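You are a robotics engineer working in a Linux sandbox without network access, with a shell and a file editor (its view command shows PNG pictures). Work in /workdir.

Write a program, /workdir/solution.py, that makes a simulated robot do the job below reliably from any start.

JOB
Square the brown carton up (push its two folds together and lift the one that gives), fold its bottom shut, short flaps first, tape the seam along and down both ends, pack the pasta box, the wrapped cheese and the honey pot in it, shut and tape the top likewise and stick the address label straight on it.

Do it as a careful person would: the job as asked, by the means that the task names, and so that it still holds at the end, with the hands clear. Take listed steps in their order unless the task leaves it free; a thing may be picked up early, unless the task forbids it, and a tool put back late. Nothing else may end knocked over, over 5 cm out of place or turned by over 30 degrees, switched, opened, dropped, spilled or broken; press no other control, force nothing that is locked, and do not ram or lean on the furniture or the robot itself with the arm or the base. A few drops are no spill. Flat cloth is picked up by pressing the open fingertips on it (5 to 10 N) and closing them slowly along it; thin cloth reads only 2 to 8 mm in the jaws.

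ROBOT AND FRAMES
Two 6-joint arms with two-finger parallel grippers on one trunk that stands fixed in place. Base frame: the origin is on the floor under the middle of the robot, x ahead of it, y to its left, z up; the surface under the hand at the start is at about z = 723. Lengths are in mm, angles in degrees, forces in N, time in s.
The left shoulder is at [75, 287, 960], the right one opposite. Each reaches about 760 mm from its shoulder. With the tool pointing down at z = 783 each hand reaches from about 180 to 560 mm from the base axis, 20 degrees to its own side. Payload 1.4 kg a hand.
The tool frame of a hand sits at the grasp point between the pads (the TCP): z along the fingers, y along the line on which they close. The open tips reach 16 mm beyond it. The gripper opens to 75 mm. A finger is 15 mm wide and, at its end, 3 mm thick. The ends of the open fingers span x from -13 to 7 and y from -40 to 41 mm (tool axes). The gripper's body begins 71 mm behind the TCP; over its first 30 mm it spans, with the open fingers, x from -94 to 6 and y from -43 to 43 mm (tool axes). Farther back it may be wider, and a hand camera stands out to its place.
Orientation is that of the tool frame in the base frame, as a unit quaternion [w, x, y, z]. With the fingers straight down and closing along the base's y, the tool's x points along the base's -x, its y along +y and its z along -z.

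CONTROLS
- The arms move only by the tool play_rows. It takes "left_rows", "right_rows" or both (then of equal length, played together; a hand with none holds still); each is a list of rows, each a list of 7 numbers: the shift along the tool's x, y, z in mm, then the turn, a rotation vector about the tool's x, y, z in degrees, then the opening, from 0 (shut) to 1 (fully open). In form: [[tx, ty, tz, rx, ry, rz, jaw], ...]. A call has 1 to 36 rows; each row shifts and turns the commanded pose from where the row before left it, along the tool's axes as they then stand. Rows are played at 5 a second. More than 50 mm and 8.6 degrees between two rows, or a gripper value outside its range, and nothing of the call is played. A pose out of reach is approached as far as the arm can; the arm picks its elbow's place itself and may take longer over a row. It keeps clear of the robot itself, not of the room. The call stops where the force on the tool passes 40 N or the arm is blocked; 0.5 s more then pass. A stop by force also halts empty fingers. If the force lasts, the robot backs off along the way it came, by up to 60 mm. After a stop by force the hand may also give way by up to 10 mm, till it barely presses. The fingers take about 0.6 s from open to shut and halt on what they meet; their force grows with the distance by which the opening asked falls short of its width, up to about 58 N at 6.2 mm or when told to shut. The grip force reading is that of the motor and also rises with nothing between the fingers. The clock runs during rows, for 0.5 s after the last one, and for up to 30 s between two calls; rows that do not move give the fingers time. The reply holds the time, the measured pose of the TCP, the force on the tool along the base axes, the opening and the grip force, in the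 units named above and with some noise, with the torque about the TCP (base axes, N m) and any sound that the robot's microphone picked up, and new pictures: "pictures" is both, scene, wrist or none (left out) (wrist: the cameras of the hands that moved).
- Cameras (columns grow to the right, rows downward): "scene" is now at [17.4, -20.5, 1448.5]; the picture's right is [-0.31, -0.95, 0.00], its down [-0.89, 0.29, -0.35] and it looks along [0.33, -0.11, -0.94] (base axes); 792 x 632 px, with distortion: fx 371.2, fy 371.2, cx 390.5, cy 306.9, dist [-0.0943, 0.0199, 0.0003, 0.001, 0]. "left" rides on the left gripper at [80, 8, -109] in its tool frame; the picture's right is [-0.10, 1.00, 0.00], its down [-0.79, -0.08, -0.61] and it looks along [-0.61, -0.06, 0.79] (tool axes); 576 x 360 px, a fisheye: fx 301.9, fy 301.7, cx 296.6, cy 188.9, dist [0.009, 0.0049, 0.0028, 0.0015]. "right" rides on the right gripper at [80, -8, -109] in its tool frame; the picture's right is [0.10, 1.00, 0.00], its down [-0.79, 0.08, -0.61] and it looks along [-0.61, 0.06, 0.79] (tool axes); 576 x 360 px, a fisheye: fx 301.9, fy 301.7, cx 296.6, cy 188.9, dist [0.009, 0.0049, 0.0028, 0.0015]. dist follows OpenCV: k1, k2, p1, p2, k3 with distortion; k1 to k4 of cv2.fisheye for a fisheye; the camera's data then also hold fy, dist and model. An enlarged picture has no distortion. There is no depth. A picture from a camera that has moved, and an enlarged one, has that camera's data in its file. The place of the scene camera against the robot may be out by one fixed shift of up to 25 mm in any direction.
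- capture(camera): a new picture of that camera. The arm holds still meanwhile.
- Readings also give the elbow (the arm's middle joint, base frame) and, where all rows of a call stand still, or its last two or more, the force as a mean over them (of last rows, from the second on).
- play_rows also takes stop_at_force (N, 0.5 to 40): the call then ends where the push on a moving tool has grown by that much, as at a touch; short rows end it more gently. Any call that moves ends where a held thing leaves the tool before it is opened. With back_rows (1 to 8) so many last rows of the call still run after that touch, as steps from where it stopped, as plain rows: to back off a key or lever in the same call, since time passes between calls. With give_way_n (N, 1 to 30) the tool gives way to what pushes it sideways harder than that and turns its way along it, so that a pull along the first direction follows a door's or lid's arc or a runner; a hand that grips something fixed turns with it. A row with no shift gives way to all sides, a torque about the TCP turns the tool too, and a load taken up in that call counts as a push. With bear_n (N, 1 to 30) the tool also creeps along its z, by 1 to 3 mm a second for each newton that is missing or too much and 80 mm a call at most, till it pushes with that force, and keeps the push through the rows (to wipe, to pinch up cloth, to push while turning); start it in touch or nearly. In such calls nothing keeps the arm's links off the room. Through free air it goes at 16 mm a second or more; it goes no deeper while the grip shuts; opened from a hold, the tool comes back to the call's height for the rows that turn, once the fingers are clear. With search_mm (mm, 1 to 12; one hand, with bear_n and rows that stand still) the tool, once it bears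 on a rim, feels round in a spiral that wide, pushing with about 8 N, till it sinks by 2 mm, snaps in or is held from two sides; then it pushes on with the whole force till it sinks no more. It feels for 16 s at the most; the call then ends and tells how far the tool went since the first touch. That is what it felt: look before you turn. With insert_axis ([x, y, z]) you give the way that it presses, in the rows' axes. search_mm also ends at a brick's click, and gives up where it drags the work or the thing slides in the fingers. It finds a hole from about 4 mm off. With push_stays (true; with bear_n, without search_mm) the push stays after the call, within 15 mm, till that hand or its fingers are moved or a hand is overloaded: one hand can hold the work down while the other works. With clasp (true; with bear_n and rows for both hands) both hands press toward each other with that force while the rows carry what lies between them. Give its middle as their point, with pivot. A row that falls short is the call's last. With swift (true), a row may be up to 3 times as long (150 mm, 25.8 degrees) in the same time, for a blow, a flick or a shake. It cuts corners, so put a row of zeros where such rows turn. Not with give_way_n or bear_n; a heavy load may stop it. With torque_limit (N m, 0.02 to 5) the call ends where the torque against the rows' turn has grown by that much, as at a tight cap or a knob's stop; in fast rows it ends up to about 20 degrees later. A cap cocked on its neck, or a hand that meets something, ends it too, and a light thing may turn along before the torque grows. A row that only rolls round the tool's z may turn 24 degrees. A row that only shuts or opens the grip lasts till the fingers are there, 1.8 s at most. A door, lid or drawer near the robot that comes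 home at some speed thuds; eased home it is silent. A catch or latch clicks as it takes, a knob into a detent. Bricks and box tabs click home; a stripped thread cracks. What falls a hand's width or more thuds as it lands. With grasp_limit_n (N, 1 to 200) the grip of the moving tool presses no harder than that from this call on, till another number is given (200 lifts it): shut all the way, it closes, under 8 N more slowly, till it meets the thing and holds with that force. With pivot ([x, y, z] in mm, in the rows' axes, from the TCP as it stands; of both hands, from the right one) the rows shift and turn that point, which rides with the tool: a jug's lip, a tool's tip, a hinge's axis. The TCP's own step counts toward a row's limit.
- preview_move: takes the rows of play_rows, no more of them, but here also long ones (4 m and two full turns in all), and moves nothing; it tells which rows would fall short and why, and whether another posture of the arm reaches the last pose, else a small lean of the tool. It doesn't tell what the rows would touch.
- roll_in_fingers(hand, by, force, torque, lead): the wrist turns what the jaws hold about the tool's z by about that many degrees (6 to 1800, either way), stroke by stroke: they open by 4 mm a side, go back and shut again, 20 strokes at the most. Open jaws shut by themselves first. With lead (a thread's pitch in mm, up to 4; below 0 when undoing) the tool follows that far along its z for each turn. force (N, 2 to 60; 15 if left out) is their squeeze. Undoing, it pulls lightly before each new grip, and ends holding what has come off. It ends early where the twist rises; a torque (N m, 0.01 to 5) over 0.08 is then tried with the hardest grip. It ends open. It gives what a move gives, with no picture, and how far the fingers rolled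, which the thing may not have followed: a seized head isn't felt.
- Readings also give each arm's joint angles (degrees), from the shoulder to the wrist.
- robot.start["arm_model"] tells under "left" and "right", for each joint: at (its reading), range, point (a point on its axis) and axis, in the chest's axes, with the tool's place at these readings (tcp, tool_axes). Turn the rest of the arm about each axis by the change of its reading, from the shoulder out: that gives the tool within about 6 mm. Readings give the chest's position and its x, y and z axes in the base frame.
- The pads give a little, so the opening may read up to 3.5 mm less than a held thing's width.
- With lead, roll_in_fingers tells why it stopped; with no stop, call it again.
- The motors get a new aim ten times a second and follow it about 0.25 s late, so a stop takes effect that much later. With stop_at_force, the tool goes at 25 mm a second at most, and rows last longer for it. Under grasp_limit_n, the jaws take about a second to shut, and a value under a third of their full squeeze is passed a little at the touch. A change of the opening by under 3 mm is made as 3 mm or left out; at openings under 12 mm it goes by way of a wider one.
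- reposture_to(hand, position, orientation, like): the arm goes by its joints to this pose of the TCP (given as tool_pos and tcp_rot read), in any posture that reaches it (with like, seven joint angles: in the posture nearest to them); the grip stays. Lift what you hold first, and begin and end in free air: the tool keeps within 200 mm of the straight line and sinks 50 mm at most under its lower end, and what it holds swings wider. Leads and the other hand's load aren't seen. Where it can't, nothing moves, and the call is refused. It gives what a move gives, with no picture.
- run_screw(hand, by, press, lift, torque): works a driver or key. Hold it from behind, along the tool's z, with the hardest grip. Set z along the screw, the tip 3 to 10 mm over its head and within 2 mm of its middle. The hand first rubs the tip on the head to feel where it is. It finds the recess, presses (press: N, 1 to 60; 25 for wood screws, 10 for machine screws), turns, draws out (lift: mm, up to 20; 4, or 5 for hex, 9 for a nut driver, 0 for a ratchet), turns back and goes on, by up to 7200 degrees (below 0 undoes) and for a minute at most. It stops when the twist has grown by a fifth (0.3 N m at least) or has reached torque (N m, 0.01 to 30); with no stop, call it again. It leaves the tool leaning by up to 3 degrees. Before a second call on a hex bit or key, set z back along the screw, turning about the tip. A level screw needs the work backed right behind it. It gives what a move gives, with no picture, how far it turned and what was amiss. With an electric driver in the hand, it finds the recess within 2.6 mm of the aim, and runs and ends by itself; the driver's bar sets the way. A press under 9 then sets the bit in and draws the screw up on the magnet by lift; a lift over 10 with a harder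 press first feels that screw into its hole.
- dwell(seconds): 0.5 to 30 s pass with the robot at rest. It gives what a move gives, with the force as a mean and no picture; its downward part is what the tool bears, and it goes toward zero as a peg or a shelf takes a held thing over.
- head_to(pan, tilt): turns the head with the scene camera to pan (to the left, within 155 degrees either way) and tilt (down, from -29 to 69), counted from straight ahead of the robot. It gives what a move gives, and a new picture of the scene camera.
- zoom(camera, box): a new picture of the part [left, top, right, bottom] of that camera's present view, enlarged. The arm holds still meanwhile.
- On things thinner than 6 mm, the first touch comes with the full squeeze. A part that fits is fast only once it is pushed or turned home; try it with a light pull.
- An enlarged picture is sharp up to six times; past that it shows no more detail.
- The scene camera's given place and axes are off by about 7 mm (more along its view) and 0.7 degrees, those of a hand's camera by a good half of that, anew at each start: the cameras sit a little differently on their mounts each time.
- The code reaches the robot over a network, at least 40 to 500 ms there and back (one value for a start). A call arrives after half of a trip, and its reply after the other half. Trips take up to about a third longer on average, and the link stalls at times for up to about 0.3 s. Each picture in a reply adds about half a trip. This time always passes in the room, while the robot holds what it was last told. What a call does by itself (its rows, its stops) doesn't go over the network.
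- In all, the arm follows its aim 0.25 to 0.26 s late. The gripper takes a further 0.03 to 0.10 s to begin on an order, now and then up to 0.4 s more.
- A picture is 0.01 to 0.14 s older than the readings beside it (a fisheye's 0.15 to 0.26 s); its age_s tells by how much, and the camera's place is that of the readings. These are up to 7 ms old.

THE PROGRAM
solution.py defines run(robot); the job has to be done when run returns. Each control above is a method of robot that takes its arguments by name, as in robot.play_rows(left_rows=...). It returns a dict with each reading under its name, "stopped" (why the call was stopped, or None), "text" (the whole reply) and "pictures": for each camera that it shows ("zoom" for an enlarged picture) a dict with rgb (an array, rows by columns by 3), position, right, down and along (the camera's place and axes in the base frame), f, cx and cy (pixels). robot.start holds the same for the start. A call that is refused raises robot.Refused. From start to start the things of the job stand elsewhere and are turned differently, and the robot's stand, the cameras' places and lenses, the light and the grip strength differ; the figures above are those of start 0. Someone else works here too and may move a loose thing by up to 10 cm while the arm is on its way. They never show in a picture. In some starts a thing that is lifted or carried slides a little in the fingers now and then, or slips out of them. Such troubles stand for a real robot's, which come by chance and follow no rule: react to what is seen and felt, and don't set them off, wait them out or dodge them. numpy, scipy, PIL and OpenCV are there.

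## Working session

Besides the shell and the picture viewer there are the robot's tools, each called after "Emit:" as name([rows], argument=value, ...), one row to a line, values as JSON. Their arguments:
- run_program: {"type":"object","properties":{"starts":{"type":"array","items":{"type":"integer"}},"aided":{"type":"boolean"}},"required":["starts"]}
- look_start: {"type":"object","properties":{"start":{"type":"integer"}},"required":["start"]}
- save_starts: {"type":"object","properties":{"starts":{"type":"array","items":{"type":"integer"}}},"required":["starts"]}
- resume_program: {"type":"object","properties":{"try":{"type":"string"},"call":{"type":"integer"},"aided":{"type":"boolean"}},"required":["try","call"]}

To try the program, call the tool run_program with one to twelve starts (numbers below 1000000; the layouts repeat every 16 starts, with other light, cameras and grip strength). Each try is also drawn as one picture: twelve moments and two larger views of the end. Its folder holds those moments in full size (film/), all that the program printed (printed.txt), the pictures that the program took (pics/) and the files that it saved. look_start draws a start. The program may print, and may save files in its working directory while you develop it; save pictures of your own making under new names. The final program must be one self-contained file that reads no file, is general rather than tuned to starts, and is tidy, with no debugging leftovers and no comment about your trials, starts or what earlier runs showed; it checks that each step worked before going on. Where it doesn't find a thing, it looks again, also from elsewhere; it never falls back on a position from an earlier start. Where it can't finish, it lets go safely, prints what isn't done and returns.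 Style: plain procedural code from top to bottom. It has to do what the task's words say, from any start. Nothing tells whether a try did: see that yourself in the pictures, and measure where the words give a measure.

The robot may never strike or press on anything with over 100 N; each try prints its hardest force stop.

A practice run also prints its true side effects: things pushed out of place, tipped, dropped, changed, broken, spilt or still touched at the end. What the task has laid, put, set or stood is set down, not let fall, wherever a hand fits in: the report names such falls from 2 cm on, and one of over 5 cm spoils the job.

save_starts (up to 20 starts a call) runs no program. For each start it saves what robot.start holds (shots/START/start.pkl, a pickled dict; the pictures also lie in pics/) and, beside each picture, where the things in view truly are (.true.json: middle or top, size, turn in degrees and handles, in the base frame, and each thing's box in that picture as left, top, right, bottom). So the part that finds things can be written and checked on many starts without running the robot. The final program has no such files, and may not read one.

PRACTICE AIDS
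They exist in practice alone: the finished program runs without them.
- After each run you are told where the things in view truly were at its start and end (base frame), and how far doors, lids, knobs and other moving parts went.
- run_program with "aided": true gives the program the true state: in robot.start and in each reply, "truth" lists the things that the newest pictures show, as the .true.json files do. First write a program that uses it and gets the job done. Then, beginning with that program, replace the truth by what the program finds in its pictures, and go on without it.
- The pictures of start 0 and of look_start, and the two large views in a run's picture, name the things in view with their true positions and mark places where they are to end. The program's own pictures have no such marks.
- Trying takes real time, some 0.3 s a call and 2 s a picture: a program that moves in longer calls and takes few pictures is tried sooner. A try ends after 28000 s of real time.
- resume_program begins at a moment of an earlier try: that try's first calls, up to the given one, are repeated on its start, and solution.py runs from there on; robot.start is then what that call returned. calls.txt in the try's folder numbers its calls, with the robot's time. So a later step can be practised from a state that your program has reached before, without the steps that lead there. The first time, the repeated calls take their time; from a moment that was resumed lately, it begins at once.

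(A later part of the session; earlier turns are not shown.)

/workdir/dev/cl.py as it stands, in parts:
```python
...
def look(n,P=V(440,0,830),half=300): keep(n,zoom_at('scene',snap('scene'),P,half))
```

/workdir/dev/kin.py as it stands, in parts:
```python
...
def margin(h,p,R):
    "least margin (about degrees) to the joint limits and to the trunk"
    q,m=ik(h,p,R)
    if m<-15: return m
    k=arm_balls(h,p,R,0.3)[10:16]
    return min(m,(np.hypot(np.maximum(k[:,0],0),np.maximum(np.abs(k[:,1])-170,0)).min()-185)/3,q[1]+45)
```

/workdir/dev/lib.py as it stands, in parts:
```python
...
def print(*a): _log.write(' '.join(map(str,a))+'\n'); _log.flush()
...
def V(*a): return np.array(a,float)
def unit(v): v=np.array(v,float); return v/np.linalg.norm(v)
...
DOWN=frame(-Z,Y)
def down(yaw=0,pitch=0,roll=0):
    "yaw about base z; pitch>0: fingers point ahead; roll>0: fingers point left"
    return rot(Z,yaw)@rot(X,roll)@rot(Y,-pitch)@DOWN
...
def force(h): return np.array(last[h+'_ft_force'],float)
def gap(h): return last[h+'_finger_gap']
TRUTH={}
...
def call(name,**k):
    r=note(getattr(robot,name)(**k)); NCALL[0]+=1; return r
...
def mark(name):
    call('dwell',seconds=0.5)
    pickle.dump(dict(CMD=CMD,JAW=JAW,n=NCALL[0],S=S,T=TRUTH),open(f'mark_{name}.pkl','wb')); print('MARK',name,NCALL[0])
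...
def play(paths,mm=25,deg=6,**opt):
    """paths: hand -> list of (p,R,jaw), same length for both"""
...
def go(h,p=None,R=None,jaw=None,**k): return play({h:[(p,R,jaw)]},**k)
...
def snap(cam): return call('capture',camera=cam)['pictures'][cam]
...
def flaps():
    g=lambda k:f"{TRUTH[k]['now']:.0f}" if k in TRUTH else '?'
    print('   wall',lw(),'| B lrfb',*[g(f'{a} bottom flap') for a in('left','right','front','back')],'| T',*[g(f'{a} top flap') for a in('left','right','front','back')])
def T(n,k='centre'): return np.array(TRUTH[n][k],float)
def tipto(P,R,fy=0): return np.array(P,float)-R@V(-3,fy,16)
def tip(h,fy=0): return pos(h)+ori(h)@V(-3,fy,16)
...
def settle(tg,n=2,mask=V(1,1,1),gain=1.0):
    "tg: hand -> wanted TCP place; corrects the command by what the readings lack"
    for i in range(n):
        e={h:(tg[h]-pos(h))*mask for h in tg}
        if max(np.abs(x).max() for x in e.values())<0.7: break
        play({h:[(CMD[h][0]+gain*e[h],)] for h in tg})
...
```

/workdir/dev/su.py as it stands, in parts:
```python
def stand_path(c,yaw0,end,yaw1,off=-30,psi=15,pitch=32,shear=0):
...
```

```bash
cd /workdir/dev; cat su.py; cat s7.py; cat b.py; cat m.py; cat gunlib.py
```

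```text
def stand_path(c,yaw0,end,yaw1,off=-30,psi=15,pitch=32,shear=0):
    "c: middle of the lying tube; yaw0: heading of its axis; end: middle of where it is to stand"
    def pose(t,bend,yaw,mid,g,up=0,loose=0):
        A=rot(Z,yaw)@rot(Y,t); o=V(mid[0],mid[1],723+131*np.sin(np.radians(t))+84*np.cos(np.radians(t))+up)
        P=V(-51,off+shear*(1-t/90),82)+rot(Y,bend)@V(-45,0,0)
        R=A@rot(Y,bend+loose)@frame(rot(Z,psi)@X,-Z)
        return (o+A@P-R@V(-1,-g/2,16),R,g/75)
    a=rot(Z,yaw0)@X; d0=90-pitch
    def rolled(t): return c+a*(131-153.5*np.cos(np.radians(t+32.7))*1.014)
    W=[pose(0,0,yaw0,c,50,40,d0),pose(0,0,yaw0,c,50,4,d0),pose(0,0,yaw0,c,35,2,d0)]
    for k in (1,2,3,4):
        t=6*k; b=(d0-24)*k/4; loose=d0-t-b; W.append(pose(t,b,yaw0,rolled(t),35*np.sin(np.radians(loose))+(3 if k<4 else 0),0,loose))
    m=rolled(24); W2=[]
    for t in (36,48,58,68,78,90):
        f=(t-24)/66; g=np.clip((t-40)/50,0,1)
        W2.append(pose(t,max(0,d0-t),yaw0+(yaw1-yaw0)*g,m+(end-m)*min(1,2*f),0,18*min(1,g*3)))
    return W,W2,pose(90,0,yaw1,end,0,0)
exec(open('off.py').read()); exec(open('su.py').read())
for c,y0,end,y1 in (((452,25),0,(450,0),-90),((430,-60),20,(450,-60),-75),((500,60),-25,(450,0),-90)):
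    c=V(*c,807); W,W2,F=stand_path(c,y0,V(*end,0),y1)
    print([round(margin('right',p,R)) for p,R,j in W+W2+[F]]); print([tuple(p.round().astype(int).tolist()) for p,R,j in W+W2+[F]])
    B=boards(c,rot(Z,y0)); print([clearance('right',*w,B) for w in W[:3]])
#!/usr/bin/env python3
"b.py step.py [try mark]: builds solution.py"
import sys,pickle,base64,glob
st='STATE=None\n'
if len(sys.argv)>2:
    f=glob.glob(f'/workdir/runs/{sys.argv[2]}*/**/mark_{sys.argv[3]}.pkl',recursive=True)[0]
    raw=open(f,'rb').read(); print(f,'call',pickle.loads(raw)['n'])
    st=f'import base64\nSTATE=pickle.loads(base64.b64decode({base64.b64encode(raw)!r}))\n'
d='/workdir/dev/'
open('/workdir/solution.py','w').write(open(d+'kin.py').read()+open(d+'lib.py').read()+st+''.join(open(d+f+'.py').read() for f in sys.argv[1].replace('.py','').split(',')))
#!/usr/bin/env python3
"m.py try pattern [cols] [width]: montage into /workdir/pics/m.png"
import sys,glob,os
from PIL import Image,ImageDraw
d=glob.glob(f'/workdir/runs/{sys.argv[1]}*')[0]
fs=[f for p in sys.argv[2].split(',') for f in sorted(glob.glob(d+'/'+p))]
cols=int(sys.argv[3]) if len(sys.argv)>3 else 3; w=int(sys.argv[4]) if len(sys.argv)>4 else 500
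ims=[Image.open(f).convert('RGB') for f in fs]; ims=[i.resize((w,int(i.height*w/i.width)),Image.LANCZOS) for i in ims]
g=float(os.environ.get('G',0.75)); ims=[i.point(lambda v:int(255*(v/255)**g)) for i in ims]
rows=[ims[i:i+cols] for i in range(0,len(ims),cols)]; H=sum(max(i.height for i in r) for r in rows)
o=Image.new('RGB',(cols*w,H)); y=0; k=0
for r in rows:
    for j,i in enumerate(r):
        o.paste(i,(j*w,y)); ImageDraw.Draw(o).text((j*w+3,y+3),os.path.basename(fs[k])[:-4],fill=(255,255,0)); k+=1
    y+=max(i.height for i in r)
o.save('/workdir/pics/m.png'); print(len(fs),o.size)
ROLLER=V(234.5,-34,0)
def take_gun(al=40,at=35):
    H=T('red tape gun','handles')[0]; G=rot(Z,TRUTH['red tape gun']['yaw'])
    Rg=rot(Y,-al)@DOWN; g=V(at,0,-3); p=H+G@g; R=G@Rg
    play({'right':[(p+Z*120,R,0.7),(p+Z*40,R,0.7)]}); go('right',p,mm=12); settle({'right':p})
    go('right',jaw=0); play({'right':[(),()]}); show('grip','right')
    S['gun']=(G.T@(pos('right')-H)-ROLLER,G.T@ori('right')); S['gunhome']=(pos('right'),ori('right'))
    go('right',p+Z*220,mm=15); show('up','right'); print(TRUTH['red tape gun'])
def gunpose(P,yaw,psi):
    t=rot(Z,yaw)@X; c,s=np.cos(np.radians(psi)),np.sin(np.radians(psi)); xg=-(c*Z+s*t); yg=-(c*t-s*Z); G=np.column_stack([xg,yg,np.cross(xg,yg)])
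    return (np.array(P,float)+G@S['gun'][0],G@S['gun'][1],0)
def roller():
    G=ori('right')@S['gun'][1].T
    return pos('right')-G@S['gun'][0]
```

```bash
cd /workdir/dev; cat t19.py; cat t10.py; cat cl.py; cat off.py; cat ../shots/10/pics/*scene*.true.json | head -c 6000; ls ../shots/10 ../shots/10/pics
```

```text
def main():
    call('head_to',pan=0,tilt=60)
    C,u=tflat(); v=np.cross(Z,u); C[2]=723; yaw=np.degrees(np.arctan2(u[1],u[0]))
    RL,RR=down(yaw,0,-25),down(yaw,0,15)
    def L(a,z): return (tipto(C+v*a+Z*z-u*10,RL),RL,0)
    def Rr(a,z): return (tipto(C+v*a+Z*z-u*10,RR,-37.5),RR,1)
    rt=lambda:tip('right',-37.5)-C
    hi=lambda w:(w[0]+Z*90,rot(v,-20)@w[1],w[2])
    play({'left':[hi(L(132,25)),L(132,25),L(132,12)],'right':[hi(Rr(-292,25)),Rr(-292,25),Rr(-292,12)]})
    touch('left',-Z,30); touch('right',-Z,30); zl,zr=tip('left')[2]-723,rt()[2]; al=(tip('left')-C)@v
    print('touch %.1f %.1f'%(zl,zr))
    def st(k): print(k,'l %.1f %.1f r %.1f %.1f'%((tip('left')-C)@v,tip('left')[2]-723-zl,rt()@v,rt()[2]-zr),'tilt',tilt_of('left',v),tilt_of('right',v),'F %.0f %.0f'%(force('left')@v,force('right')@v),'ang',lw(),((tflat()[0]-C)@np.column_stack([u,v,Z])),T('back wall')[2])
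    def push(F,a,z,**k):
        p,R,j=Rr(a,z); pl=L(al,zl)[0]
        return play({'right':[(*lean('right',p,R,v*F,C+v*a+Z*z),j)],'left':[(*lean('left',pl,RL,-v*F*0.8-Z*(5+F*0.3),C+v*al),0)]},**k)
    a=-272
    for hgt in (5,7,8.5,10,11.5):
        push(0,a-(7 if hgt>5 else 20),zr+hgt+2,mm=8); settle({'right':Rr(a-7,zr+hgt)[0]},3,Z); dz=CMD['right'][0][2]-pos('right')[2]
        push(7,a+(0 if hgt>5 else 8),zr+hgt+dz*0.5,mm=5); st(f'h{hgt}'); a=rt()@v
        r=push(29,a+5,zr+hgt+dz,mm=8); st('  F')
        if abs(force('right')@v)<12 and lw()<4: raise Abort('lost')
        if r['stopped']: continue
        push(29,a+5,zr+hgt+dz+22,mm=5); st('  up')
        if lw()>4: break
        push(10,a,zr+hgt+dz,mm=8)
def run(rb):
    begin(rb,STATE)
    def geo():
        global C,u,v,yaw
        C=T('front bottom flap','pivot'); u=unit(np.cross(T('front bottom flap','axis'),Z)); C=C+u*51; v=np.cross(Z,u); C[2]=723; yaw=np.degrees(np.arctan2(u[1],u[0]))
    geo(); print(C,u)
    G=32
    def F(th,inn,steep=None):
        R=down(yaw,0,32); t=np.radians(th); f=C-v*(120+160*np.cos(t))+Z*(4+160*np.sin(t)); d=unit(C+v*120+Z*4-f)
        if steep: d=v*np.cos(np.radians(steep))-Z*np.sin(np.radians(steep))
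        # lower tip lies on the right wall (or the corner on its face), upper tip on the back wall
        dz=G*np.sin(np.radians(32)); lo=f+Z*(4-dz)+v*(dz/np.tan(np.radians(max(th,58))))-v*4
        return (tipto(lo+d*inn,R,-G/2),R,G/75)
    def L(a,z,rl): R=down(yaw,0,-rl); return (tipto(C+v*a+Z*z,R),R,0)
    go('left',*L(122,-3,50))
    th0=lw(); p,R,j=F(th0,-20); play({'right':[(p+Z*15,R,j),(p,R,j),F(th0,8)]},mm=15)
    for th in (45,60,75,90,100):
        go('right',*F(th,20),mm=10); print(th,'tips',tip('left'),tip('right'),'F',force('left'),force('right'),'ang',lw(),T('front bottom flap','pivot'))
    keep('a0',zoom_at('scene',snap('scene'),C,300))
    go('right',*F(100,15,60),mm=10); print(lw(),force('right'))
    play({'left':[L(150,8,50),L(260,100,45)]},mm=15); print(lw(),force('right'),T('front bottom flap','pivot'))
    mark('a100')
    for th in (110,120,130,135,140):
        go('right',*F(th,12,60),mm=10); print(th,'tips',tip('right'),'F',force('right'),'ang',lw(),T('front bottom flap','pivot'))
    keep('a1',zoom_at('scene',snap('scene'),C,300))
    for th in (120,110,100,90,80):
        go('right',*F(th,-5,60),mm=10); print(th,'back',tip('right'),'F',force('right'),'ang',lw(),T('front bottom flap','pivot'))
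    go('right',CMD['right'][0]+Z*40); go('right',CMD['right'][0]-v*100); print(lw()); call('dwell',seconds=20); print(lw())
    keep('a2',zoom_at('scene',snap('scene'),C,300))
    mark('end')
def clasp(h,c,half,d,beta=35,yaw=0,jaw=1.0):
    s=SIDE[h]; dd=rot(Y,d)@X; z=-s*Y*np.cos(np.radians(beta))+dd*np.sin(np.radians(beta))
    R=frame(z,np.cross(Y,dd))
    if R[:,0]@(-s*Y)<0: R=R@rot(Z,180)
    W=rot(Z,yaw); R=W@R
    return (c+W@Y*s*half-R@V(7,0,16),R,jaw)
def both(f,*argsets,**k): return play({h:[f(h,*a) for a in argsets] for h in SIDE},**k)
def look(n,P=V(440,0,830),half=300): keep(n,zoom_at('scene',snap('scene'),P,half))
"offline helpers"
import os,glob,json,sys
os.chdir('/workdir/dev')
exec(open('kin.py').read()); exec(open('lib.py').read().replace("_log=open('log.txt','w')\n","").replace("def print(*a): _log.write(' '.join(map(str,a))+'\\n'); _log.flush()\n",""))
def load(tr,name):
    f=glob.glob(f'/workdir/runs/{tr}*/pics/{name}*.png')[0]
    c=json.load(open(f[:-4]+'.json')); c={k:(np.array(v,float) if isinstance(v,list) else v) for k,v in c.items()}
    c['rgb']=cv2.imread(f)[:,:,::-1].copy(); return c
def ortho(c,o,ax,ay,w,h,res,grid=20,g=0.7):
    "o: middle; ax: picture right; ay: picture down"
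    u,v=np.meshgrid((np.arange(int(w/res))+.5)*res-w/2,(np.arange(int(h/res))+.5)*res-h/2)
    P=np.array(o,float)+u[...,None]*ax+v[...,None]*ay; m=project(c,P).astype(np.float32)
    im=cv2.remap(c['rgb'],m[...,0],m[...,1],cv2.INTER_CUBIC); im=(255*(im/255.)**g).astype(np.uint8)
    if grid:
        ov=im.copy()
        for a in np.arange(-(w//2//grid)*grid,w/2,grid):
            x=int((a+w/2)/res); cv2.line(ov,(x,0),(x,9999),(0,255,255),1); cv2.putText(im,f'{a:.0f}',(x+1,10),0,0.35,(255,255,0)); cv2.putText(ov,f'{a:.0f}',(x+1,10),0,0.35,(255,255,0))
        for a in np.arange(-(h//2//grid)*grid,h/2,grid):
            y=int((a+h/2)/res); cv2.line(ov,(0,y),(9999,y),(0,255,255),1); cv2.putText(im,f'{a:.0f}',(1,y-1),0,0.35,(255,255,0)); cv2.putText(ov,f'{a:.0f}',(1,y-1),0,0.35,(255,255,0))
        im=cv2.addWeighted(im,0.7,ov,0.3,0)
    return im
def out(ims,axis=0): cv2.imwrite('/workdir/pics/m.png',np.concatenate(ims,axis)[:,:,::-1])
{"time_s": 0.0, "things": [{"name": "pasta box", "centre": [517.0, 396.0, 750.0], "size": [110.0, 52.0, 60.0], "yaw": 133.0, "tilt": 0, "foot_top_z": [720.0, 780.0], "box": [136, 241, 207, 299]}, {"name": "brown carton inside", "top": [407.0, 114.0, 806.0], "size": [228.0, 148.0], "yaw": -91.0}, {"name": "wrapped cheese", "centre": [321.0, 364.0, 740.0], "size": [100.0, 50.0, 40.0], "yaw": 144.0, "tilt": 0, "foot_top_z": [720.0, 760.0], "box": [134, 334, 199, 397]}, {"name": "honey pot", "centre": [398.0, -456.0, 751.0], "size": [52.0, 52.0, 63.0], "yaw": 46.0, "tilt": 0, "foot_top_z": [720.0, 783.0]}, {"name": "address label", "centre": [665.0, 279.0, 795.0], "size": [76.0, 114.0, 0.0], "yaw": -112.0, "tilt": 0, "foot_top_z": [794.0, 796.0], "box": [205, 179, 264, 227]}, {"name": "brown carton back bottom flap", "centre": [356.0, -45.0, 734.0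], "handles": [[323.0, -83.0, 734.0]], "moves": "turns", "axis": [-0.02, -1.0, 0.0], "pivot": [397.0, -46.0, 734.0], "now": 0.0, "shut_open": [90.0, 0.0], "box": [327, 327, 457, 369]}, {"name": "brown carton front bottom flap", "centre": [360.0, 115.0, 725.0], "handles": [[329.0, 154.0, 725.0]], "moves": "turns", "axis": [0.02, 1.0, 0.0], "pivot": [401.0, 114.0, 725.0], "now": 0.0, "shut_open": [90.0, 0.0], "box": [240, 329, 369, 370]}, {"name": "brown carton back wall", "centre": [448.0, -47.0, 734.0], "moves": "turns", "axis": [-1.0, 0.02, 0.0], "pivot": [445.0, -167.0, 732.0], "now": 178.0, "shut_open": [90.0, 0.0], "box": [328, 283, 456, 329]}, {"name": "brown carton left bottom flap", "centre": [365.0, 155.0, 731.0], "handles": [[332.0, 130.0, 732.0]], "moves": "turns", "axis": [-0.02, -1.0, 0.03], "pivot": [406.0, 154.0, 731.0], "now": 0.0, "shut_open": [90.0, 0.0], "box": [240, 325, 327, 365]}, {"name": "brown carton left wall", "centre": [452.0, 153.0, 731.0], "moves": "turns", "axis": [-1.0, 0.02, 0.0], "pivot": [450.0, 73.0, 732.0], "now": 2.0, "shut_open": [90.0, 0.0], "box": [245, 283, 329, 326]}, {"name": "brown carton back top flap", "centre": [539.0, -50.0, 734.0], "handles": [[571.0, -50.0, 734.0]], "moves": "turns", "axis": [0.02, 1.0, 0.0], "pivot": [498.0, -49.0, 734.0], "now": 0.0, "shut_open": [90.0, 0.0], "box": [406, 251, 450, 283]}, {"name": "brown carton front top flap", "centre": [543.0, 110.0, 725.0], "handles": [[575.0, 109.0, 725.0]], "moves": "turns", "axis": [-0.02, -1.0, 0.0], "pivot": [502.0, 111.0, 725.0], "now": 0.0, "shut_open": [90.0, 0.0]}, {"name": "brown carton left top flap", "centre": [540.0, 150.0, 731.0], "handles": [[572.0, 150.0, 731.0]], "moves": "turns", "axis": [0.02, 1.0, -0.03], "pivot": [499.0, 151.0, 731.0], "now": 0.0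, "shut_open": [90.0, 0.0], "box": [255, 251, 320, 284]}, {"name": "red tape gun", "centre": [443.0, -330.0, 749.0], "size": [307.0, 125.0, 58.0], "yaw": 4.0, "tilt": 0, "foot_top_z": [720.0, 778.0], "handles": [[351.0, -354.0, 749.0]], "box": [498, 259, 564, 378]}]}../shots/10:
pics
start.pkl

../shots/10/pics:
000_left.json
000_left.png
000_left.true.json
000_right.json
000_right.png
000_right.true.json
000_scene.json
000_scene.png
000_scene.true.json
```

View /workdir/start0/pics/000_scene.png

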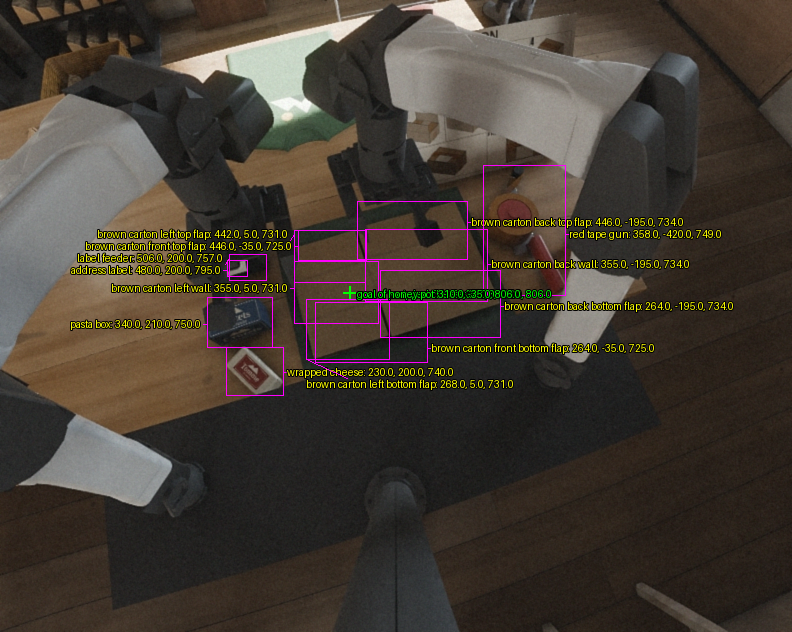

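```bash
cd /workdir/dev; cat > t21.py <<'EOF'
def carton():
    "centre and axes (bottom->top, left, back) from the truth"
    out={}
    for k in ('front bottom flap','front top flap','back bottom flap','back top flap','left bottom flap','right bottom flap'):
        if k in TRUTH: out[k]=(T(k,'pivot'),T(k,'axis'),TRUTH[k]['now'])
    return out
def rep(tag):
    e=TRUTH.get('back bottom flap'); print(tag,'back hinge',T('back bottom flap','pivot'),np.round(e['axis'],2).tolist(),'wall c',T('back wall'),'F',force('right'),'gap',gap('right')); flaps()
def main():
    call('head_to',pan=0,tilt=58)
    go('left',V(330,330,1000),DOWN,0)
    c=V(452,25,807)
    W,W2,F=stand_path(c,-1,V(450,0,0),-90,shear=-22)
    p,R,j=W[0]
    play({'right':[(V(330,-200,1010),R,j),(p+Z*30,R,j),W[0]]}); look('a0'); rep('a0')
    play({'right':W[1:3]},mm=10); look('a1'); rep('a1')
    play({'right':W[3:]},mm=8,deg=3,grasp_limit_n=30); look('a2'); rep('a2')
    for k,w in enumerate(W2):
        play({'right':[w]},mm=15,deg=4); look(f'b{k}'); rep(f'b{k}')
    play({'right':[F]},mm=6); look('c0'); rep('c0')
    go('right',jaw=0.4); go('right',CMD['right'][0]+Z*70); look('c1'); rep('c1')
    mark('up')
EOF
sed -i 's/^        if .out of reach. in r\[.text.\] and not S.get(.lax.): raise Abort(.reach.)/&/' lib.py
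python3 b.py su,cl,t21 020 end
```

```text
/workdir/runs/020_start10/mark_end.pkl call 155
```

Emit:
resume_program(try="020_start10", call=155, aided=true)

```text
start 10: the program ran to its end; ended at 357 s after 38 calls; force stops 0; side effects: none; picture: runs/037_start10/film.png
truly, at the start (base frame, mm): pasta box middle [517.0, 396.0, 750.0], turned 133.0 degrees; brown carton inside top [407.0, 114.0, 806.0], turned -91.0 degrees; wrapped cheese middle [321.0, 364.0, 740.0], turned 144.0 degrees; honey pot middle [398.0, -456.0, 751.0], turned 46.0 degrees; address label middle [665.0, 279.0, 795.0], turned -112.0 degrees; brown carton back bottom flap middle [356.0, -45.0, 734.0], turned to 0.0 degrees (shut 90.0, open 0.0); brown carton front bottom flap middle [360.0, 115.0, 725.0], turned to 0.0 degrees (shut 90.0, open 0.0); brown carton back wall middle [448.0, -47.0, 734.0], turned to 178.0 degrees (shut 90.0, open 0.0); brown carton left bottom flap middle [365.0, 155.0, 731.0], turned to 0.0 degrees (shut 90.0, open 0.0); brown carton left wall middle [452.0, 153.0, 731.0], turned to 2.0 degrees (shut 90.0, open 0.0); brown carton back top flap middle [539.0, -50.0, 734.0], turned to 0.0 degrees (shut 90.0, open 0.0); brown carton front top flap middle [543.0, 110.0, 725.0], turned to 0.0 degrees (shut 90.0, open 0.0); brown carton left top flap middle [540.0, 150.0, 731.0], turned to 0.0 degrees (shut 90.0, open 0.0); red tape gun middle [443.0, -330.0, 749.0], turned 4.0 degrees
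truly, at the end (base frame, mm): brown carton middle [488.0, 84.0, 854.0], turned -175.0 degrees; pasta box middle [517.0, 396.0, 750.0], turned 133.0 degrees; brown carton inside top [496.0, 2.0, 899.0], turned -175.0 degrees; wrapped cheese middle [321.0, 364.0, 740.0], turned 144.0 degrees; honey pot middle [398.0, -456.0, 751.0], turned 46.0 degrees; address label middle [665.0, 279.0, 795.0], turned -112.0 degrees; brown carton back bottom flap middle [457.0, -78.0, 946.0], turned to -1.4 degrees (shut 90.0, open 0.0); brown carton right bottom flap middle [351.0, -7.0, 942.0], turned to -0.1 degrees (shut 90.0, open 0.0); brown carton back wall middle [457.0, -77.0, 854.0], turned to 106.9 degrees (shut 90.0, open 0.0); brown carton front bottom flap middle [488.0, 83.0, 946.0], turned to 1.2 degrees (shut 90.0, open 0.0); brown carton right wall middle [351.0, -7.0, 854.0], turned to 73.1 degrees (shut 90.0, open 0.0); brown carton left bottom flap middle [595.0, 14.0, 942.0], turned to -1.2 degrees (shut 90.0, open 0.0); brown carton left wall middle [594.0, 14.0, 854.0], turned to 73.1 degrees (shut 90.0, open 0.0); brown carton back top flap middle [457.0, -76.0, 763.0], turned to 1.3 degrees (shut 90.0, open 0.0); brown carton right top flap middle [351.0, -7.0, 767.0], turned to -0.0 degrees (shut 90.0, open 0.0); brown carton front top flap middle [488.0, 84.0, 763.0], turned to 0.1 degrees (shut 90.0, open 0.0)
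truly, parts that move: brown carton back bottom flap turns from 90 (shut) to 0 (open) degrees: 0 at the start, -7.7 to 3.7 on the way, -1.4 at the end; brown carton front bottom flap turns from 90 (shut) to 0 (open) degrees: 0 at the start, 0 to 1.2 on the way, 1.2 at the end; brown carton back wall turns from 90 (shut) to 0 (open) degrees: 178 at the start, 97.4 to 178 on the way, 106.9 at the end; brown carton left bottom flap turns from 90 (shut) to 0 (open) degrees: 0 at the start, -1.2 to 0 on the way, -1.2 at the end; brown carton left wall turns from 90 (shut) to 0 (open) degrees: 2 at the start, 2 to 82.6 on the way, 73.1 at the end; brown carton back top flap turns from 90 (shut) to 0 (open) degrees: 0 at the start, 0 to 1.6 on the way, 1.3 at the end; brown carton front top flap turns from 90 (shut) to 0 (open) degrees: 0 at the start, 0 to 5.9 on the way, 0.1 at the end; brown carton left top flap turns from 90 (shut) to 0 (open) degrees: 0 at the start, 0 to 0.7 on the way, 0.7 at the end
```

```bash
cd /workdir; head -c 5000 runs/037*/log.txt; python3 dev/m.py 037 '[abc]?.png' 4 400
```

```text
a0 back hinge [402.  13. 887.] [0.01, -1.0, 0.0] wall c [452.  14. 887.] F [-0.8 -1.7  1.3] gap 51.0
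   wall 82.0 | B lrfb -1 -0 1 0 | T 1 -0 0 0
a1 back hinge [402.  13. 887.] [0.02, -1.0, 0.0] wall c [453.  14. 887.] F [-5.1 -5.   1.1] gap 35.1
   wall 82.0 | B lrfb -1 -0 1 4 | T 1 -0 0 0
a2 back hinge [521.  20. 950.] [0.01, -1.0, 0.0] wall c [564.  20. 924.] F [-5.9 -4.7  0.5] gap 5.8
   wall 82.6 | B lrfb -1 -0 1 -5 | T 1 -0 6 0
b0 back hinge [519.  10. 953.] [0.0, -1.0, 0.0] wall c [561.  10. 925.] F [-3.9 -3.6 -3.5] gap 5.2
   wall 78.4 | B lrfb -1 -0 1 -8 | T 1 -0 5 0
b1 back hinge [510.  -7. 958.] [-0.23, -0.97, 0.0] wall c [544. -15. 921.] F [-5.6 -7.1 -3.7] gap 3.8
   wall 69.6 | B lrfb -1 -0 1 -6 | T 1 -0 4 0
b2 back hinge [494. -25. 955.] [-0.49, -0.87, 0.0] wall c [518. -38. 913.] F [-3.8 -8.  -4.9] gap 2.9
   wall 65.0 | B lrfb -1 -0 1 -2 | T 1 -0 2 0
b3 back hinge [492. -44. 944.] [-0.73, -0.68, 0.0] wall c [503. -56. 896.] F [-8.1 -6.6 -4.3] gap 2.9
   wall 67.4 | B lrfb -1 -0 1 1 | T 1 -0 1 0
  !! reach right [ 436.2  -64.6 1015. ] [ 37.2  44.7  33.9  89.  106.3   9.3] -1.0
b4 back hinge [478. -67. 922.] [-0.91, -0.42, 0.01] wall c [480. -72. 871.] F [7.5 7.4 3.5] gap 2.9
   wall 71.4 | B lrfb -1 -0 1 3 | T 1 -0 1 0
b5 back hinge [457. -85. 905.] [-1.0, -0.09, 0.0] wall c [457. -83. 854.] F [ 4.5  1.4 14.1] gap 2.9
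   wall 73.1 | B lrfb -1 -0 1 1 | T 1 -0 -0 2
c0 back hinge [457. -79. 905.] [-1.0, -0.09, 0.0] wall c [457. -78. 854.] F [-1.1 -0.6 31.1] gap 2.9
   wall 73.1 | B lrfb -1 -0 1 -1 | T 1 -0 -0 2
c1 back hinge [457. -77. 905.] [-1.0, -0.09, 0.0] wall c [457. -77. 854.] F [-7.7 -4.  -4.4] gap 29.9
   wall 73.1 | B lrfb -1 -0 1 -1 | T 1 -0 0 1
MARK up 192
11 (1600, 957)
```

View /workdir/pics/m.png

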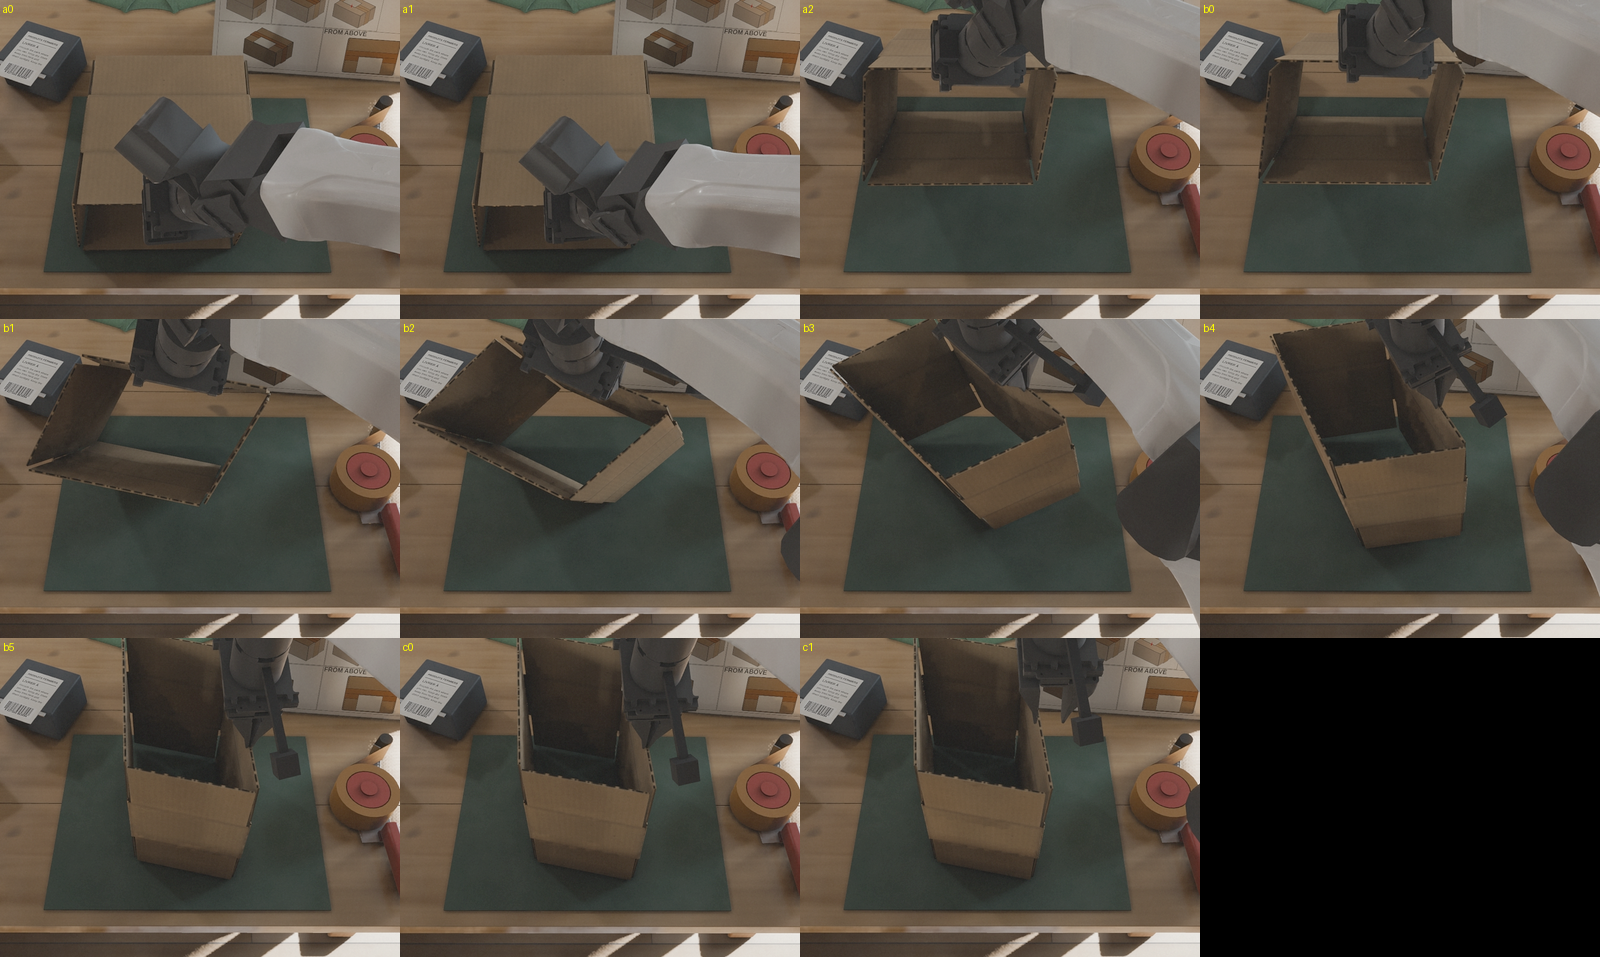

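```bash
cd /workdir/dev
cat > t22.py <<'EOF'
def fl(name):
    "hinge middle, hinge axis, inward direction"
    P,a=T(name,'pivot'),unit(T(name,'axis')); i=unit(np.cross(a,Z))
    if i@(V(472,3,0)-P)<0: i=-i
    return P,a,i
def main():
    h='right'; nm='right bottom flap'
    go(h,CMD[h][0]+Z*30); snap('scene')
    P,a,i=fl(nm); yaw=np.degrees(np.arctan2(i[1],i[0])); print(P,a,i,yaw)
    R=down(yaw,10,0)
    def at(th,r=45): t=np.radians(th); d=Z*np.cos(t)+i*np.sin(t); n=-i*np.cos(t)+Z*np.sin(t); return (tipto(P+d*r+n*3,R),R,0)
    play({h:[(tipto(P+Z*130-i*30,R),R,0),(tipto(P+Z*65-i*50,R),R,0)]}); snap('scene'); flaps()
    for top in (60,90,110,130,150):
        play({h:[at(t,60 if t<70 else 45) for t in range(0,top+1,10)]},mm=12); settle({h:at(top,60 if top<70 else 45)[0]}); look(f'a{top:03}'); print(top,'F',force(h),T(nm,'pivot'),tip(h)-P); flaps()
        play({h:[at(t,60 if t<70 else 45) for t in range(top,-1,-15)]+[(tipto(P+Z*65-i*50,R),R,0)]},mm=15); snap('scene'); print('  free',T(nm,'pivot')); flaps()
    mark('end')
EOF
python3 b.py su,cl,t22 037 up
```

```text
/workdir/runs/037_start10/mark_up.pkl call 192
```

Emit:
resume_program(try="037_start10", call=192, aided=true)

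```text
start 10: the program ran to its end; ended at 358 s after 2 calls; force stops 0; side effects: none; picture: runs/038_start10/film.png
truly, at the start (base frame, mm): pasta box middle [517.0, 396.0, 750.0], turned 133.0 degrees; brown carton inside top [407.0, 114.0, 806.0], turned -91.0 degrees; wrapped cheese middle [321.0, 364.0, 740.0], turned 144.0 degrees; honey pot middle [398.0, -456.0, 751.0], turned 46.0 degrees; address label middle [665.0, 279.0, 795.0], turned -112.0 degrees; brown carton back bottom flap middle [356.0, -45.0, 734.0], turned to 0.0 degrees (shut 90.0, open 0.0); brown carton front bottom flap middle [360.0, 115.0, 725.0], turned to 0.0 degrees (shut 90.0, open 0.0); brown carton back wall middle [448.0, -47.0, 734.0], turned to 178.0 degrees (shut 90.0, open 0.0); brown carton left bottom flap middle [365.0, 155.0, 731.0], turned to 0.0 degrees (shut 90.0, open 0.0); brown carton left wall middle [452.0, 153.0, 731.0], turned to 2.0 degrees (shut 90.0, open 0.0); brown carton back top flap middle [539.0, -50.0, 734.0], turned to 0.0 degrees (shut 90.0, open 0.0); brown carton front top flap middle [543.0, 110.0, 725.0], turned to 0.0 degrees (shut 90.0, open 0.0); brown carton left top flap middle [540.0, 150.0, 731.0], turned to 0.0 degrees (shut 90.0, open 0.0); red tape gun middle [443.0, -330.0, 749.0], turned 4.0 degrees
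truly, at the end (base frame, mm): brown carton middle [488.0, 84.0, 854.0], turned -175.0 degrees; pasta box middle [517.0, 396.0, 750.0], turned 133.0 degrees; brown carton inside top [496.0, 2.0, 899.0], turned -175.0 degrees; wrapped cheese middle [321.0, 364.0, 740.0], turned 144.0 degrees; honey pot middle [398.0, -456.0, 751.0], turned 46.0 degrees; brown carton back bottom flap middle [457.0, -78.0, 946.0], turned to -1.4 degrees (shut 90.0, open 0.0); brown carton right bottom flap middle [351.0, -7.0, 942.0], turned to -0.1 degrees (shut 90.0, open 0.0); brown carton back wall middle [457.0, -77.0, 854.0], turned to 106.9 degrees (shut 90.0, open 0.0); brown carton front bottom flap middle [488.0, 83.0, 946.0], turned to 1.2 degrees (shut 90.0, open 0.0); brown carton right wall middle [351.0, -7.0, 854.0], turned to 73.1 degrees (shut 90.0, open 0.0); brown carton left bottom flap middle [595.0, 14.0, 942.0], turned to -1.2 degrees (shut 90.0, open 0.0); brown carton left wall middle [594.0, 14.0, 854.0], turned to 73.1 degrees (shut 90.0, open 0.0); brown carton back top flap middle [457.0, -76.0, 763.0], turned to 1.3 degrees (shut 90.0, open 0.0); brown carton right top flap middle [351.0, -7.0, 767.0], turned to -0.0 degrees (shut 90.0, open 0.0); brown carton front top flap middle [488.0, 84.0, 763.0], turned to 0.1 degrees (shut 90.0, open 0.0); brown carton left top flap middle [593.0, 14.0, 767.0], turned to 0.7 degrees (shut 90.0, open 0.0)
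truly, parts that move: brown carton back bottom flap turns from 90 (shut) to 0 (open) degrees: 0 at the start, -7.7 to 3.7 on the way, -1.4 at the end; brown carton front bottom flap turns from 90 (shut) to 0 (open) degrees: 0 at the start, 0 to 1.2 on the way, 1.2 at the end; brown carton back wall turns from 90 (shut) to 0 (open) degrees: 178 at the start, 97.4 to 178 on the way, 106.9 at the end; brown carton left bottom flap turns from 90 (shut) to 0 (open) degrees: 0 at the start, -1.2 to 0 on the way, -1.2 at the end; brown carton left wall turns from 90 (shut) to 0 (open) degrees: 2 at the start, 2 to 82.6 on the way, 73.1 at the end; brown carton back top flap turns from 90 (shut) to 0 (open) degrees: 0 at the start, 0 to 1.6 on the way, 1.3 at the end; brown carton front top flap turns from 90 (shut) to 0 (open) degrees: 0 at the start, 0 to 5.9 on the way, 0.1 at the end; brown carton left top flap turns from 90 (shut) to 0 (open) degrees: 0 at the start, 0 to 0.7 on the way, 0.7 at the end
```

```bash
cd /workdir; head -c 5000 runs/038*/log.txt; python3 dev/m.py 038 'a???.png' 3 400
```

```text
  !! reach right [ 414.9  -82.  1065.2] [ 31.6  45.9  16.7 104.5  97.8  30.7] -16.5
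  TEXT 193 right hand out of reach, approached as far as the arm can: row 1 (row 1: joint 4 at its end (1 is at the shoulder); short by 16.0 mm and 0.0 degrees)
ABORT reach 193Traceback (most recent call last):
    fh = fp.fileno()
         ^^^^^^^^^
AttributeError: '_idat' object has no attribute 'fileno'

During handling of the above exception, another exception occurred:

Traceback (most recent call last):
  File "/workdir/dev/m.py", line 16, in <module>
    o.save('/workdir/pics/m.png'); print(len(fs),o.size)
    ~~~~~~^^^^^^^^^^^^^^^^^^^^^^^
ValueError: cannot write empty image
```

View /workdir/pics/m.png

```bash
cd /workdir/dev; sed -i "s/^ims=\[Image.open/if not fs: Image.new('RGB',(20,20)).save('\/workdir\/pics\/m.png'); print('none'); sys.exit()\nims=[Image.open/" m.py; cat > s8.py <<'EOF'
exec(open('off.py').read())
for roll in (0,30,60):
  print('roll',roll)
  for z in (1040,1000,950,905,860,810):
    s=''
    for x in (250,300,350,400,450,500,550,600,650):
        ok=[p for p in range(-60,95,5) if margin('right',tipto(V(x,0,z),down(0,p,roll)),down(0,p,roll))>2]
        s+=f' {x}:[{min(ok):3},{max(ok):3}]' if ok else f' {x}:   --    '
    print(z,s)
EOF
python3 s8.py
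```

```text
roll 0
1040  250:[ 20, 20] 300:[ 25, 35] 350:[ 25, 50] 400:[ 30, 70] 450:[ 35, 90] 500:[ 40, 90] 550:[ 50, 90] 600:[ 55, 90] 650:[ 65, 90]
1000  250:[  5, 20] 300:[ 10, 35] 350:[ 15, 50] 400:[ 20, 70] 450:[ 25, 90] 500:[ 35, 90] 550:[ 45, 90] 600:[ 50, 90] 650:[ 60, 90]
950  250:[-10, 20] 300:[  0, 35] 350:[  5, 50] 400:[ 10, 70] 450:[ 20, 90] 500:[ 30, 90] 550:[ 35, 90] 600:[ 45, 90] 650:[ 55, 90]
905  250:[-20, 20] 300:[-10, 35] 350:[ -5, 50] 400:[  5, 75] 450:[ 10, 90] 500:[ 25, 90] 550:[ 35, 90] 600:[ 40, 90] 650:[ 50, 90]
860  250:[-30, 20] 300:[-20, 35] 350:[-10, 55] 400:[  0, 75] 450:[  5, 90] 500:[ 20, 90] 550:[ 30, 90] 600:[ 40, 90] 650:[ 50, 90]
810  250:[-35, 25] 300:[-25, 35] 350:[-15, 55] 400:[-10, 80] 450:[  5, 85] 500:[ 15, 85] 550:[ 25, 90] 600:[ 35, 90] 650:[ 45, 90]
roll 30
1040  250:[-20, 10] 300:[-10, 25] 350:[ -5, 40] 400:[  0, 60] 450:[ 10, 90] 500:[ 20, 90] 550:[ 30, 90] 600:[ 40, 90] 650:[ 50, 90]
1000  250:[-25, 10] 300:[-20, 25] 350:[-10, 40] 400:[ -5, 60] 450:[  5, 90] 500:[ 15, 90] 550:[ 25, 90] 600:[ 35, 90] 650:[ 45, 90]
950  250:[-35, 15] 300:[-25, 25] 350:[-20, 40] 400:[-10, 65] 450:[ -5, 90] 500:[ 10, 90] 550:[ 20, 90] 600:[ 30, 90] 650:[ 40, 90]
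905  250:[-40, 15] 300:[-30, 30] 350:[-25, 45] 400:[-15, 70] 450:[ -5, 90] 500:[  5, 90] 550:[ 15, 90] 600:[ 25, 90] 650:[ 35, 90]
860  250:[-45, 15] 300:[-35, 30] 350:[-30, 45] 400:[-20, 75] 450:[-10, 85] 500:[  0, 90] 550:[ 10, 90] 600:[ 25, 90] 650:[ 35, 90]
810  250:[-50, 15] 300:[-40, 30] 350:[-30, 50] 400:[-25, 75] 450:[-15, 80] 500:[  0, 85] 550:[ 10, 90] 600:[ 20, 90] 650:[ 30, 90]
roll 60
1040  250:[-30,  5] 300:[-25, 20] 350:[-20, 35] 400:[-15, 55] 450:[-10, 90] 500:[  0, 90] 550:[ 10, 90] 600:[ 20, 90] 650:[ 35, 90]
1000  250:[-35,  5] 300:[-30, 20] 350:[-25, 35] 400:[-15, 55] 450:[-10, 90] 500:[  0, 90] 550:[ 10, 90] 600:[ 20, 90] 650:[ 30, 90]
950  250:[-40, 10] 300:[-30, 20] 350:[-25, 40] 400:[-20, 60] 450:[-15, 90] 500:[ -5, 90] 550:[  5, 90] 600:[ 15, 90] 650:[ 25, 90]
905  250:[-40, 10] 300:[-35, 25] 350:[-30, 40] 400:[-25, 70] 450:[-15, 85] 500:[ -5, 90] 550:[  0, 90] 600:[ 10, 90] 650:[ 25, 90]
860  250:[-45, 10] 300:[-40, 25] 350:[-30, 45] 400:[-25, 70] 450:[-20, 75] 500:[-10, 85] 550:[  0, 90] 600:[ 10, 90] 650:[ 20, 90]
810  250:[-45, 15] 300:[-40, 30] 350:[-35, 45] 400:[-25, 55] 450:[-20, 65] 500:[-10, 75] 550:[  0, 85] 600:[ 10, 90] 650:[ 20, 90]
```

```bash
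cd /workdir/dev; sed -i 's/R=down(yaw,10,0)/R=down(yaw,25,5)/; s/go(h,CMD\[h\]\[0\]+Z\*30); snap/go(h,CMD[h][0]+V(-10,-10,15),rot(Y,-10)@CMD[h][1]); go(h,V(330,-130,1040),down(0,25,20),0); snap/; s/tipto(P+Z\*130-i\*30,R)/tipto(P+Z*115-i*50,R)/' t22.py; python3 b.py su,cl,t22 037 up
```

```text
/workdir/runs/037_start10/mark_up.pkl call 192
```

Emit:
resume_program(try="037_start10", call=192, aided=true)

```text
start 10: the program ran to its end; ended at 410 s after 42 calls; force stops 0; side effects: none; picture: runs/039_start10/film.png
truly, at the start (base frame, mm): pasta box middle [517.0, 396.0, 750.0], turned 133.0 degrees; brown carton inside top [407.0, 114.0, 806.0], turned -91.0 degrees; wrapped cheese middle [321.0, 364.0, 740.0], turned 144.0 degrees; honey pot middle [398.0, -456.0, 751.0], turned 46.0 degrees; address label middle [665.0, 279.0, 795.0], turned -112.0 degrees; brown carton back bottom flap middle [356.0, -45.0, 734.0], turned to 0.0 degrees (shut 90.0, open 0.0); brown carton front bottom flap middle [360.0, 115.0, 725.0], turned to 0.0 degrees (shut 90.0, open 0.0); brown carton back wall middle [448.0, -47.0, 734.0], turned to 178.0 degrees (shut 90.0, open 0.0); brown carton left bottom flap middle [365.0, 155.0, 731.0], turned to 0.0 degrees (shut 90.0, open 0.0); brown carton left wall middle [452.0, 153.0, 731.0], turned to 2.0 degrees (shut 90.0, open 0.0); brown carton back top flap middle [539.0, -50.0, 734.0], turned to 0.0 degrees (shut 90.0, open 0.0); brown carton front top flap middle [543.0, 110.0, 725.0], turned to 0.0 degrees (shut 90.0, open 0.0); brown carton left top flap middle [540.0, 150.0, 731.0], turned to 0.0 degrees (shut 90.0, open 0.0); red tape gun middle [443.0, -330.0, 749.0], turned 4.0 degrees
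truly, at the end (base frame, mm): brown carton middle [556.0, 76.0, 854.0], turned -168.0 degrees; pasta box middle [517.0, 396.0, 750.0], turned 133.0 degrees; brown carton inside top [574.0, -4.0, 899.0], turned -168.0 degrees; wrapped cheese middle [321.0, 364.0, 740.0], turned 144.0 degrees; honey pot middle [398.0, -456.0, 751.0], turned 46.0 degrees; address label middle [665.0, 279.0, 795.0], turned -112.0 degrees; brown carton right bottom flap middle [435.0, -32.0, 942.0], turned to 5.3 degrees (shut 90.0, open 0.0); brown carton right wall middle [431.0, -32.0, 854.0], turned to 72.5 degrees (shut 90.0, open 0.0); brown carton right top flap middle [431.0, -31.0, 767.0], turned to -0.0 degrees (shut 90.0, open 0.0); brown carton back bottom flap middle [543.0, -88.0, 946.0], turned to -1.4 degrees (shut 90.0, open 0.0); brown carton front bottom flap middle [557.0, 75.0, 946.0], turned to 1.1 degrees (shut 90.0, open 0.0); brown carton back wall middle [543.0, -87.0, 854.0], turned to 107.5 degrees (shut 90.0, open 0.0); brown carton back top flap middle [543.0, -87.0, 763.0], turned to 0.6 degrees (shut 90.0, open 0.0); brown carton front top flap middle [557.0, 75.0, 763.0], turned to 1.2 degrees (shut 90.0, open 0.0); brown carton left bottom flap middle [670.0, 20.0, 942.0], turned to -1.1 degrees (shut 90.0, open 0.0); brown carton left wall middle [669.0, 20.0, 854.0], turned to 72.5 degrees (shut 90.0, open 0.0)
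truly, parts that move: brown carton back bottom flap turns from 90 (shut) to 0 (open) degrees: 0 at the start, -3.1 to 0 on the way, -1.4 at the end; brown carton front bottom flap turns from 90 (shut) to 0 (open) degrees: 0 at the start, 0 to 1.2 on the way, 1.1 at the end; brown carton back wall turns from 90 (shut) to 0 (open) degrees: 178 at the start, 106.3 to 178 on the way, 107.5 at the end; brown carton left bottom flap turns from 90 (shut) to 0 (open) degrees: 0 at the start, -1.2 to 0 on the way, -1.1 at the end; brown carton left wall turns from 90 (shut) to 0 (open) degrees: 2 at the start, 2 to 73.7 on the way, 72.5 at the end; brown carton back top flap turns from 90 (shut) to 0 (open) degrees: 0 at the start, 0 to 1.3 on the way, 0.6 at the end; brown carton front top flap turns from 90 (shut) to 0 (open) degrees: 0 at the start, 0 to 1.7 on the way, 1.2 at the end; brown carton left top flap turns from 90 (shut) to 0 (open) degrees: 0 at the start, 0 to 0.7 on the way, 0.7 at the end
```

```bash
cd /workdir; head -c 5000 runs/039*/log.txt; python3 dev/m.py 039 'a???.png' 3 400
```

```text
[351.  -7. 901.] [0.2 1.  0. ] [ 1.  -0.2  0. ] -11.534620653644717
   wall 73.1 | B lrfb -1 -0 1 -1 | T 1 -0 0 1
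60 F [-6.9 -6.2 -1.9] [413. -23. 902.] [50.  -9.6 31.3]
   wall 73.2 | B lrfb -1 8 1 -1 | T 1 -0 0 1
  free [413. -25. 901.]
   wall 72.4 | B lrfb -1 4 1 -1 | T 1 -0 0 1
90 F [-7.2 -5.4  4.7] [415. -23. 901.] [45.9 -7.9  3.5]
   wall 73.7 | B lrfb -1 15 1 -2 | T 1 -0 2 1
  free [423. -27. 901.]
   wall 73.0 | B lrfb -1 4 1 -2 | T 1 -0 1 1
110 F [3.1 2.4 8.4] [423. -26. 901.] [ 47.6  -7.5 -11.3]
   wall 73.0 | B lrfb -1 18 1 -3 | T 1 -0 2 0
  free [430. -29. 901.]
   wall 73.3 | B lrfb -1 5 1 -1 | T 1 -0 1 1
130 F [-6.8 -4.5 -0.2] [438. -29. 910.] [ 36.8  -4.5 -27.5]
   wall 73.2 | B lrfb -1 7 1 -1 | T 1 -0 1 1
  free [431. -31. 901.]
   wall 72.6 | B lrfb -1 5 1 -1 | T 1 -0 1 1
150 F [-1.   0.8  1.3] [431. -31. 901.] [ 25.8  -4.  -37. ]
   wall 72.5 | B lrfb -1 5 1 -1 | T 1 -0 1 1
  free [431. -31. 901.]
   wall 72.5 | B lrfb -1 5 1 -1 | T 1 -0 1 1
MARK end 233
5 (1200, 638)
```

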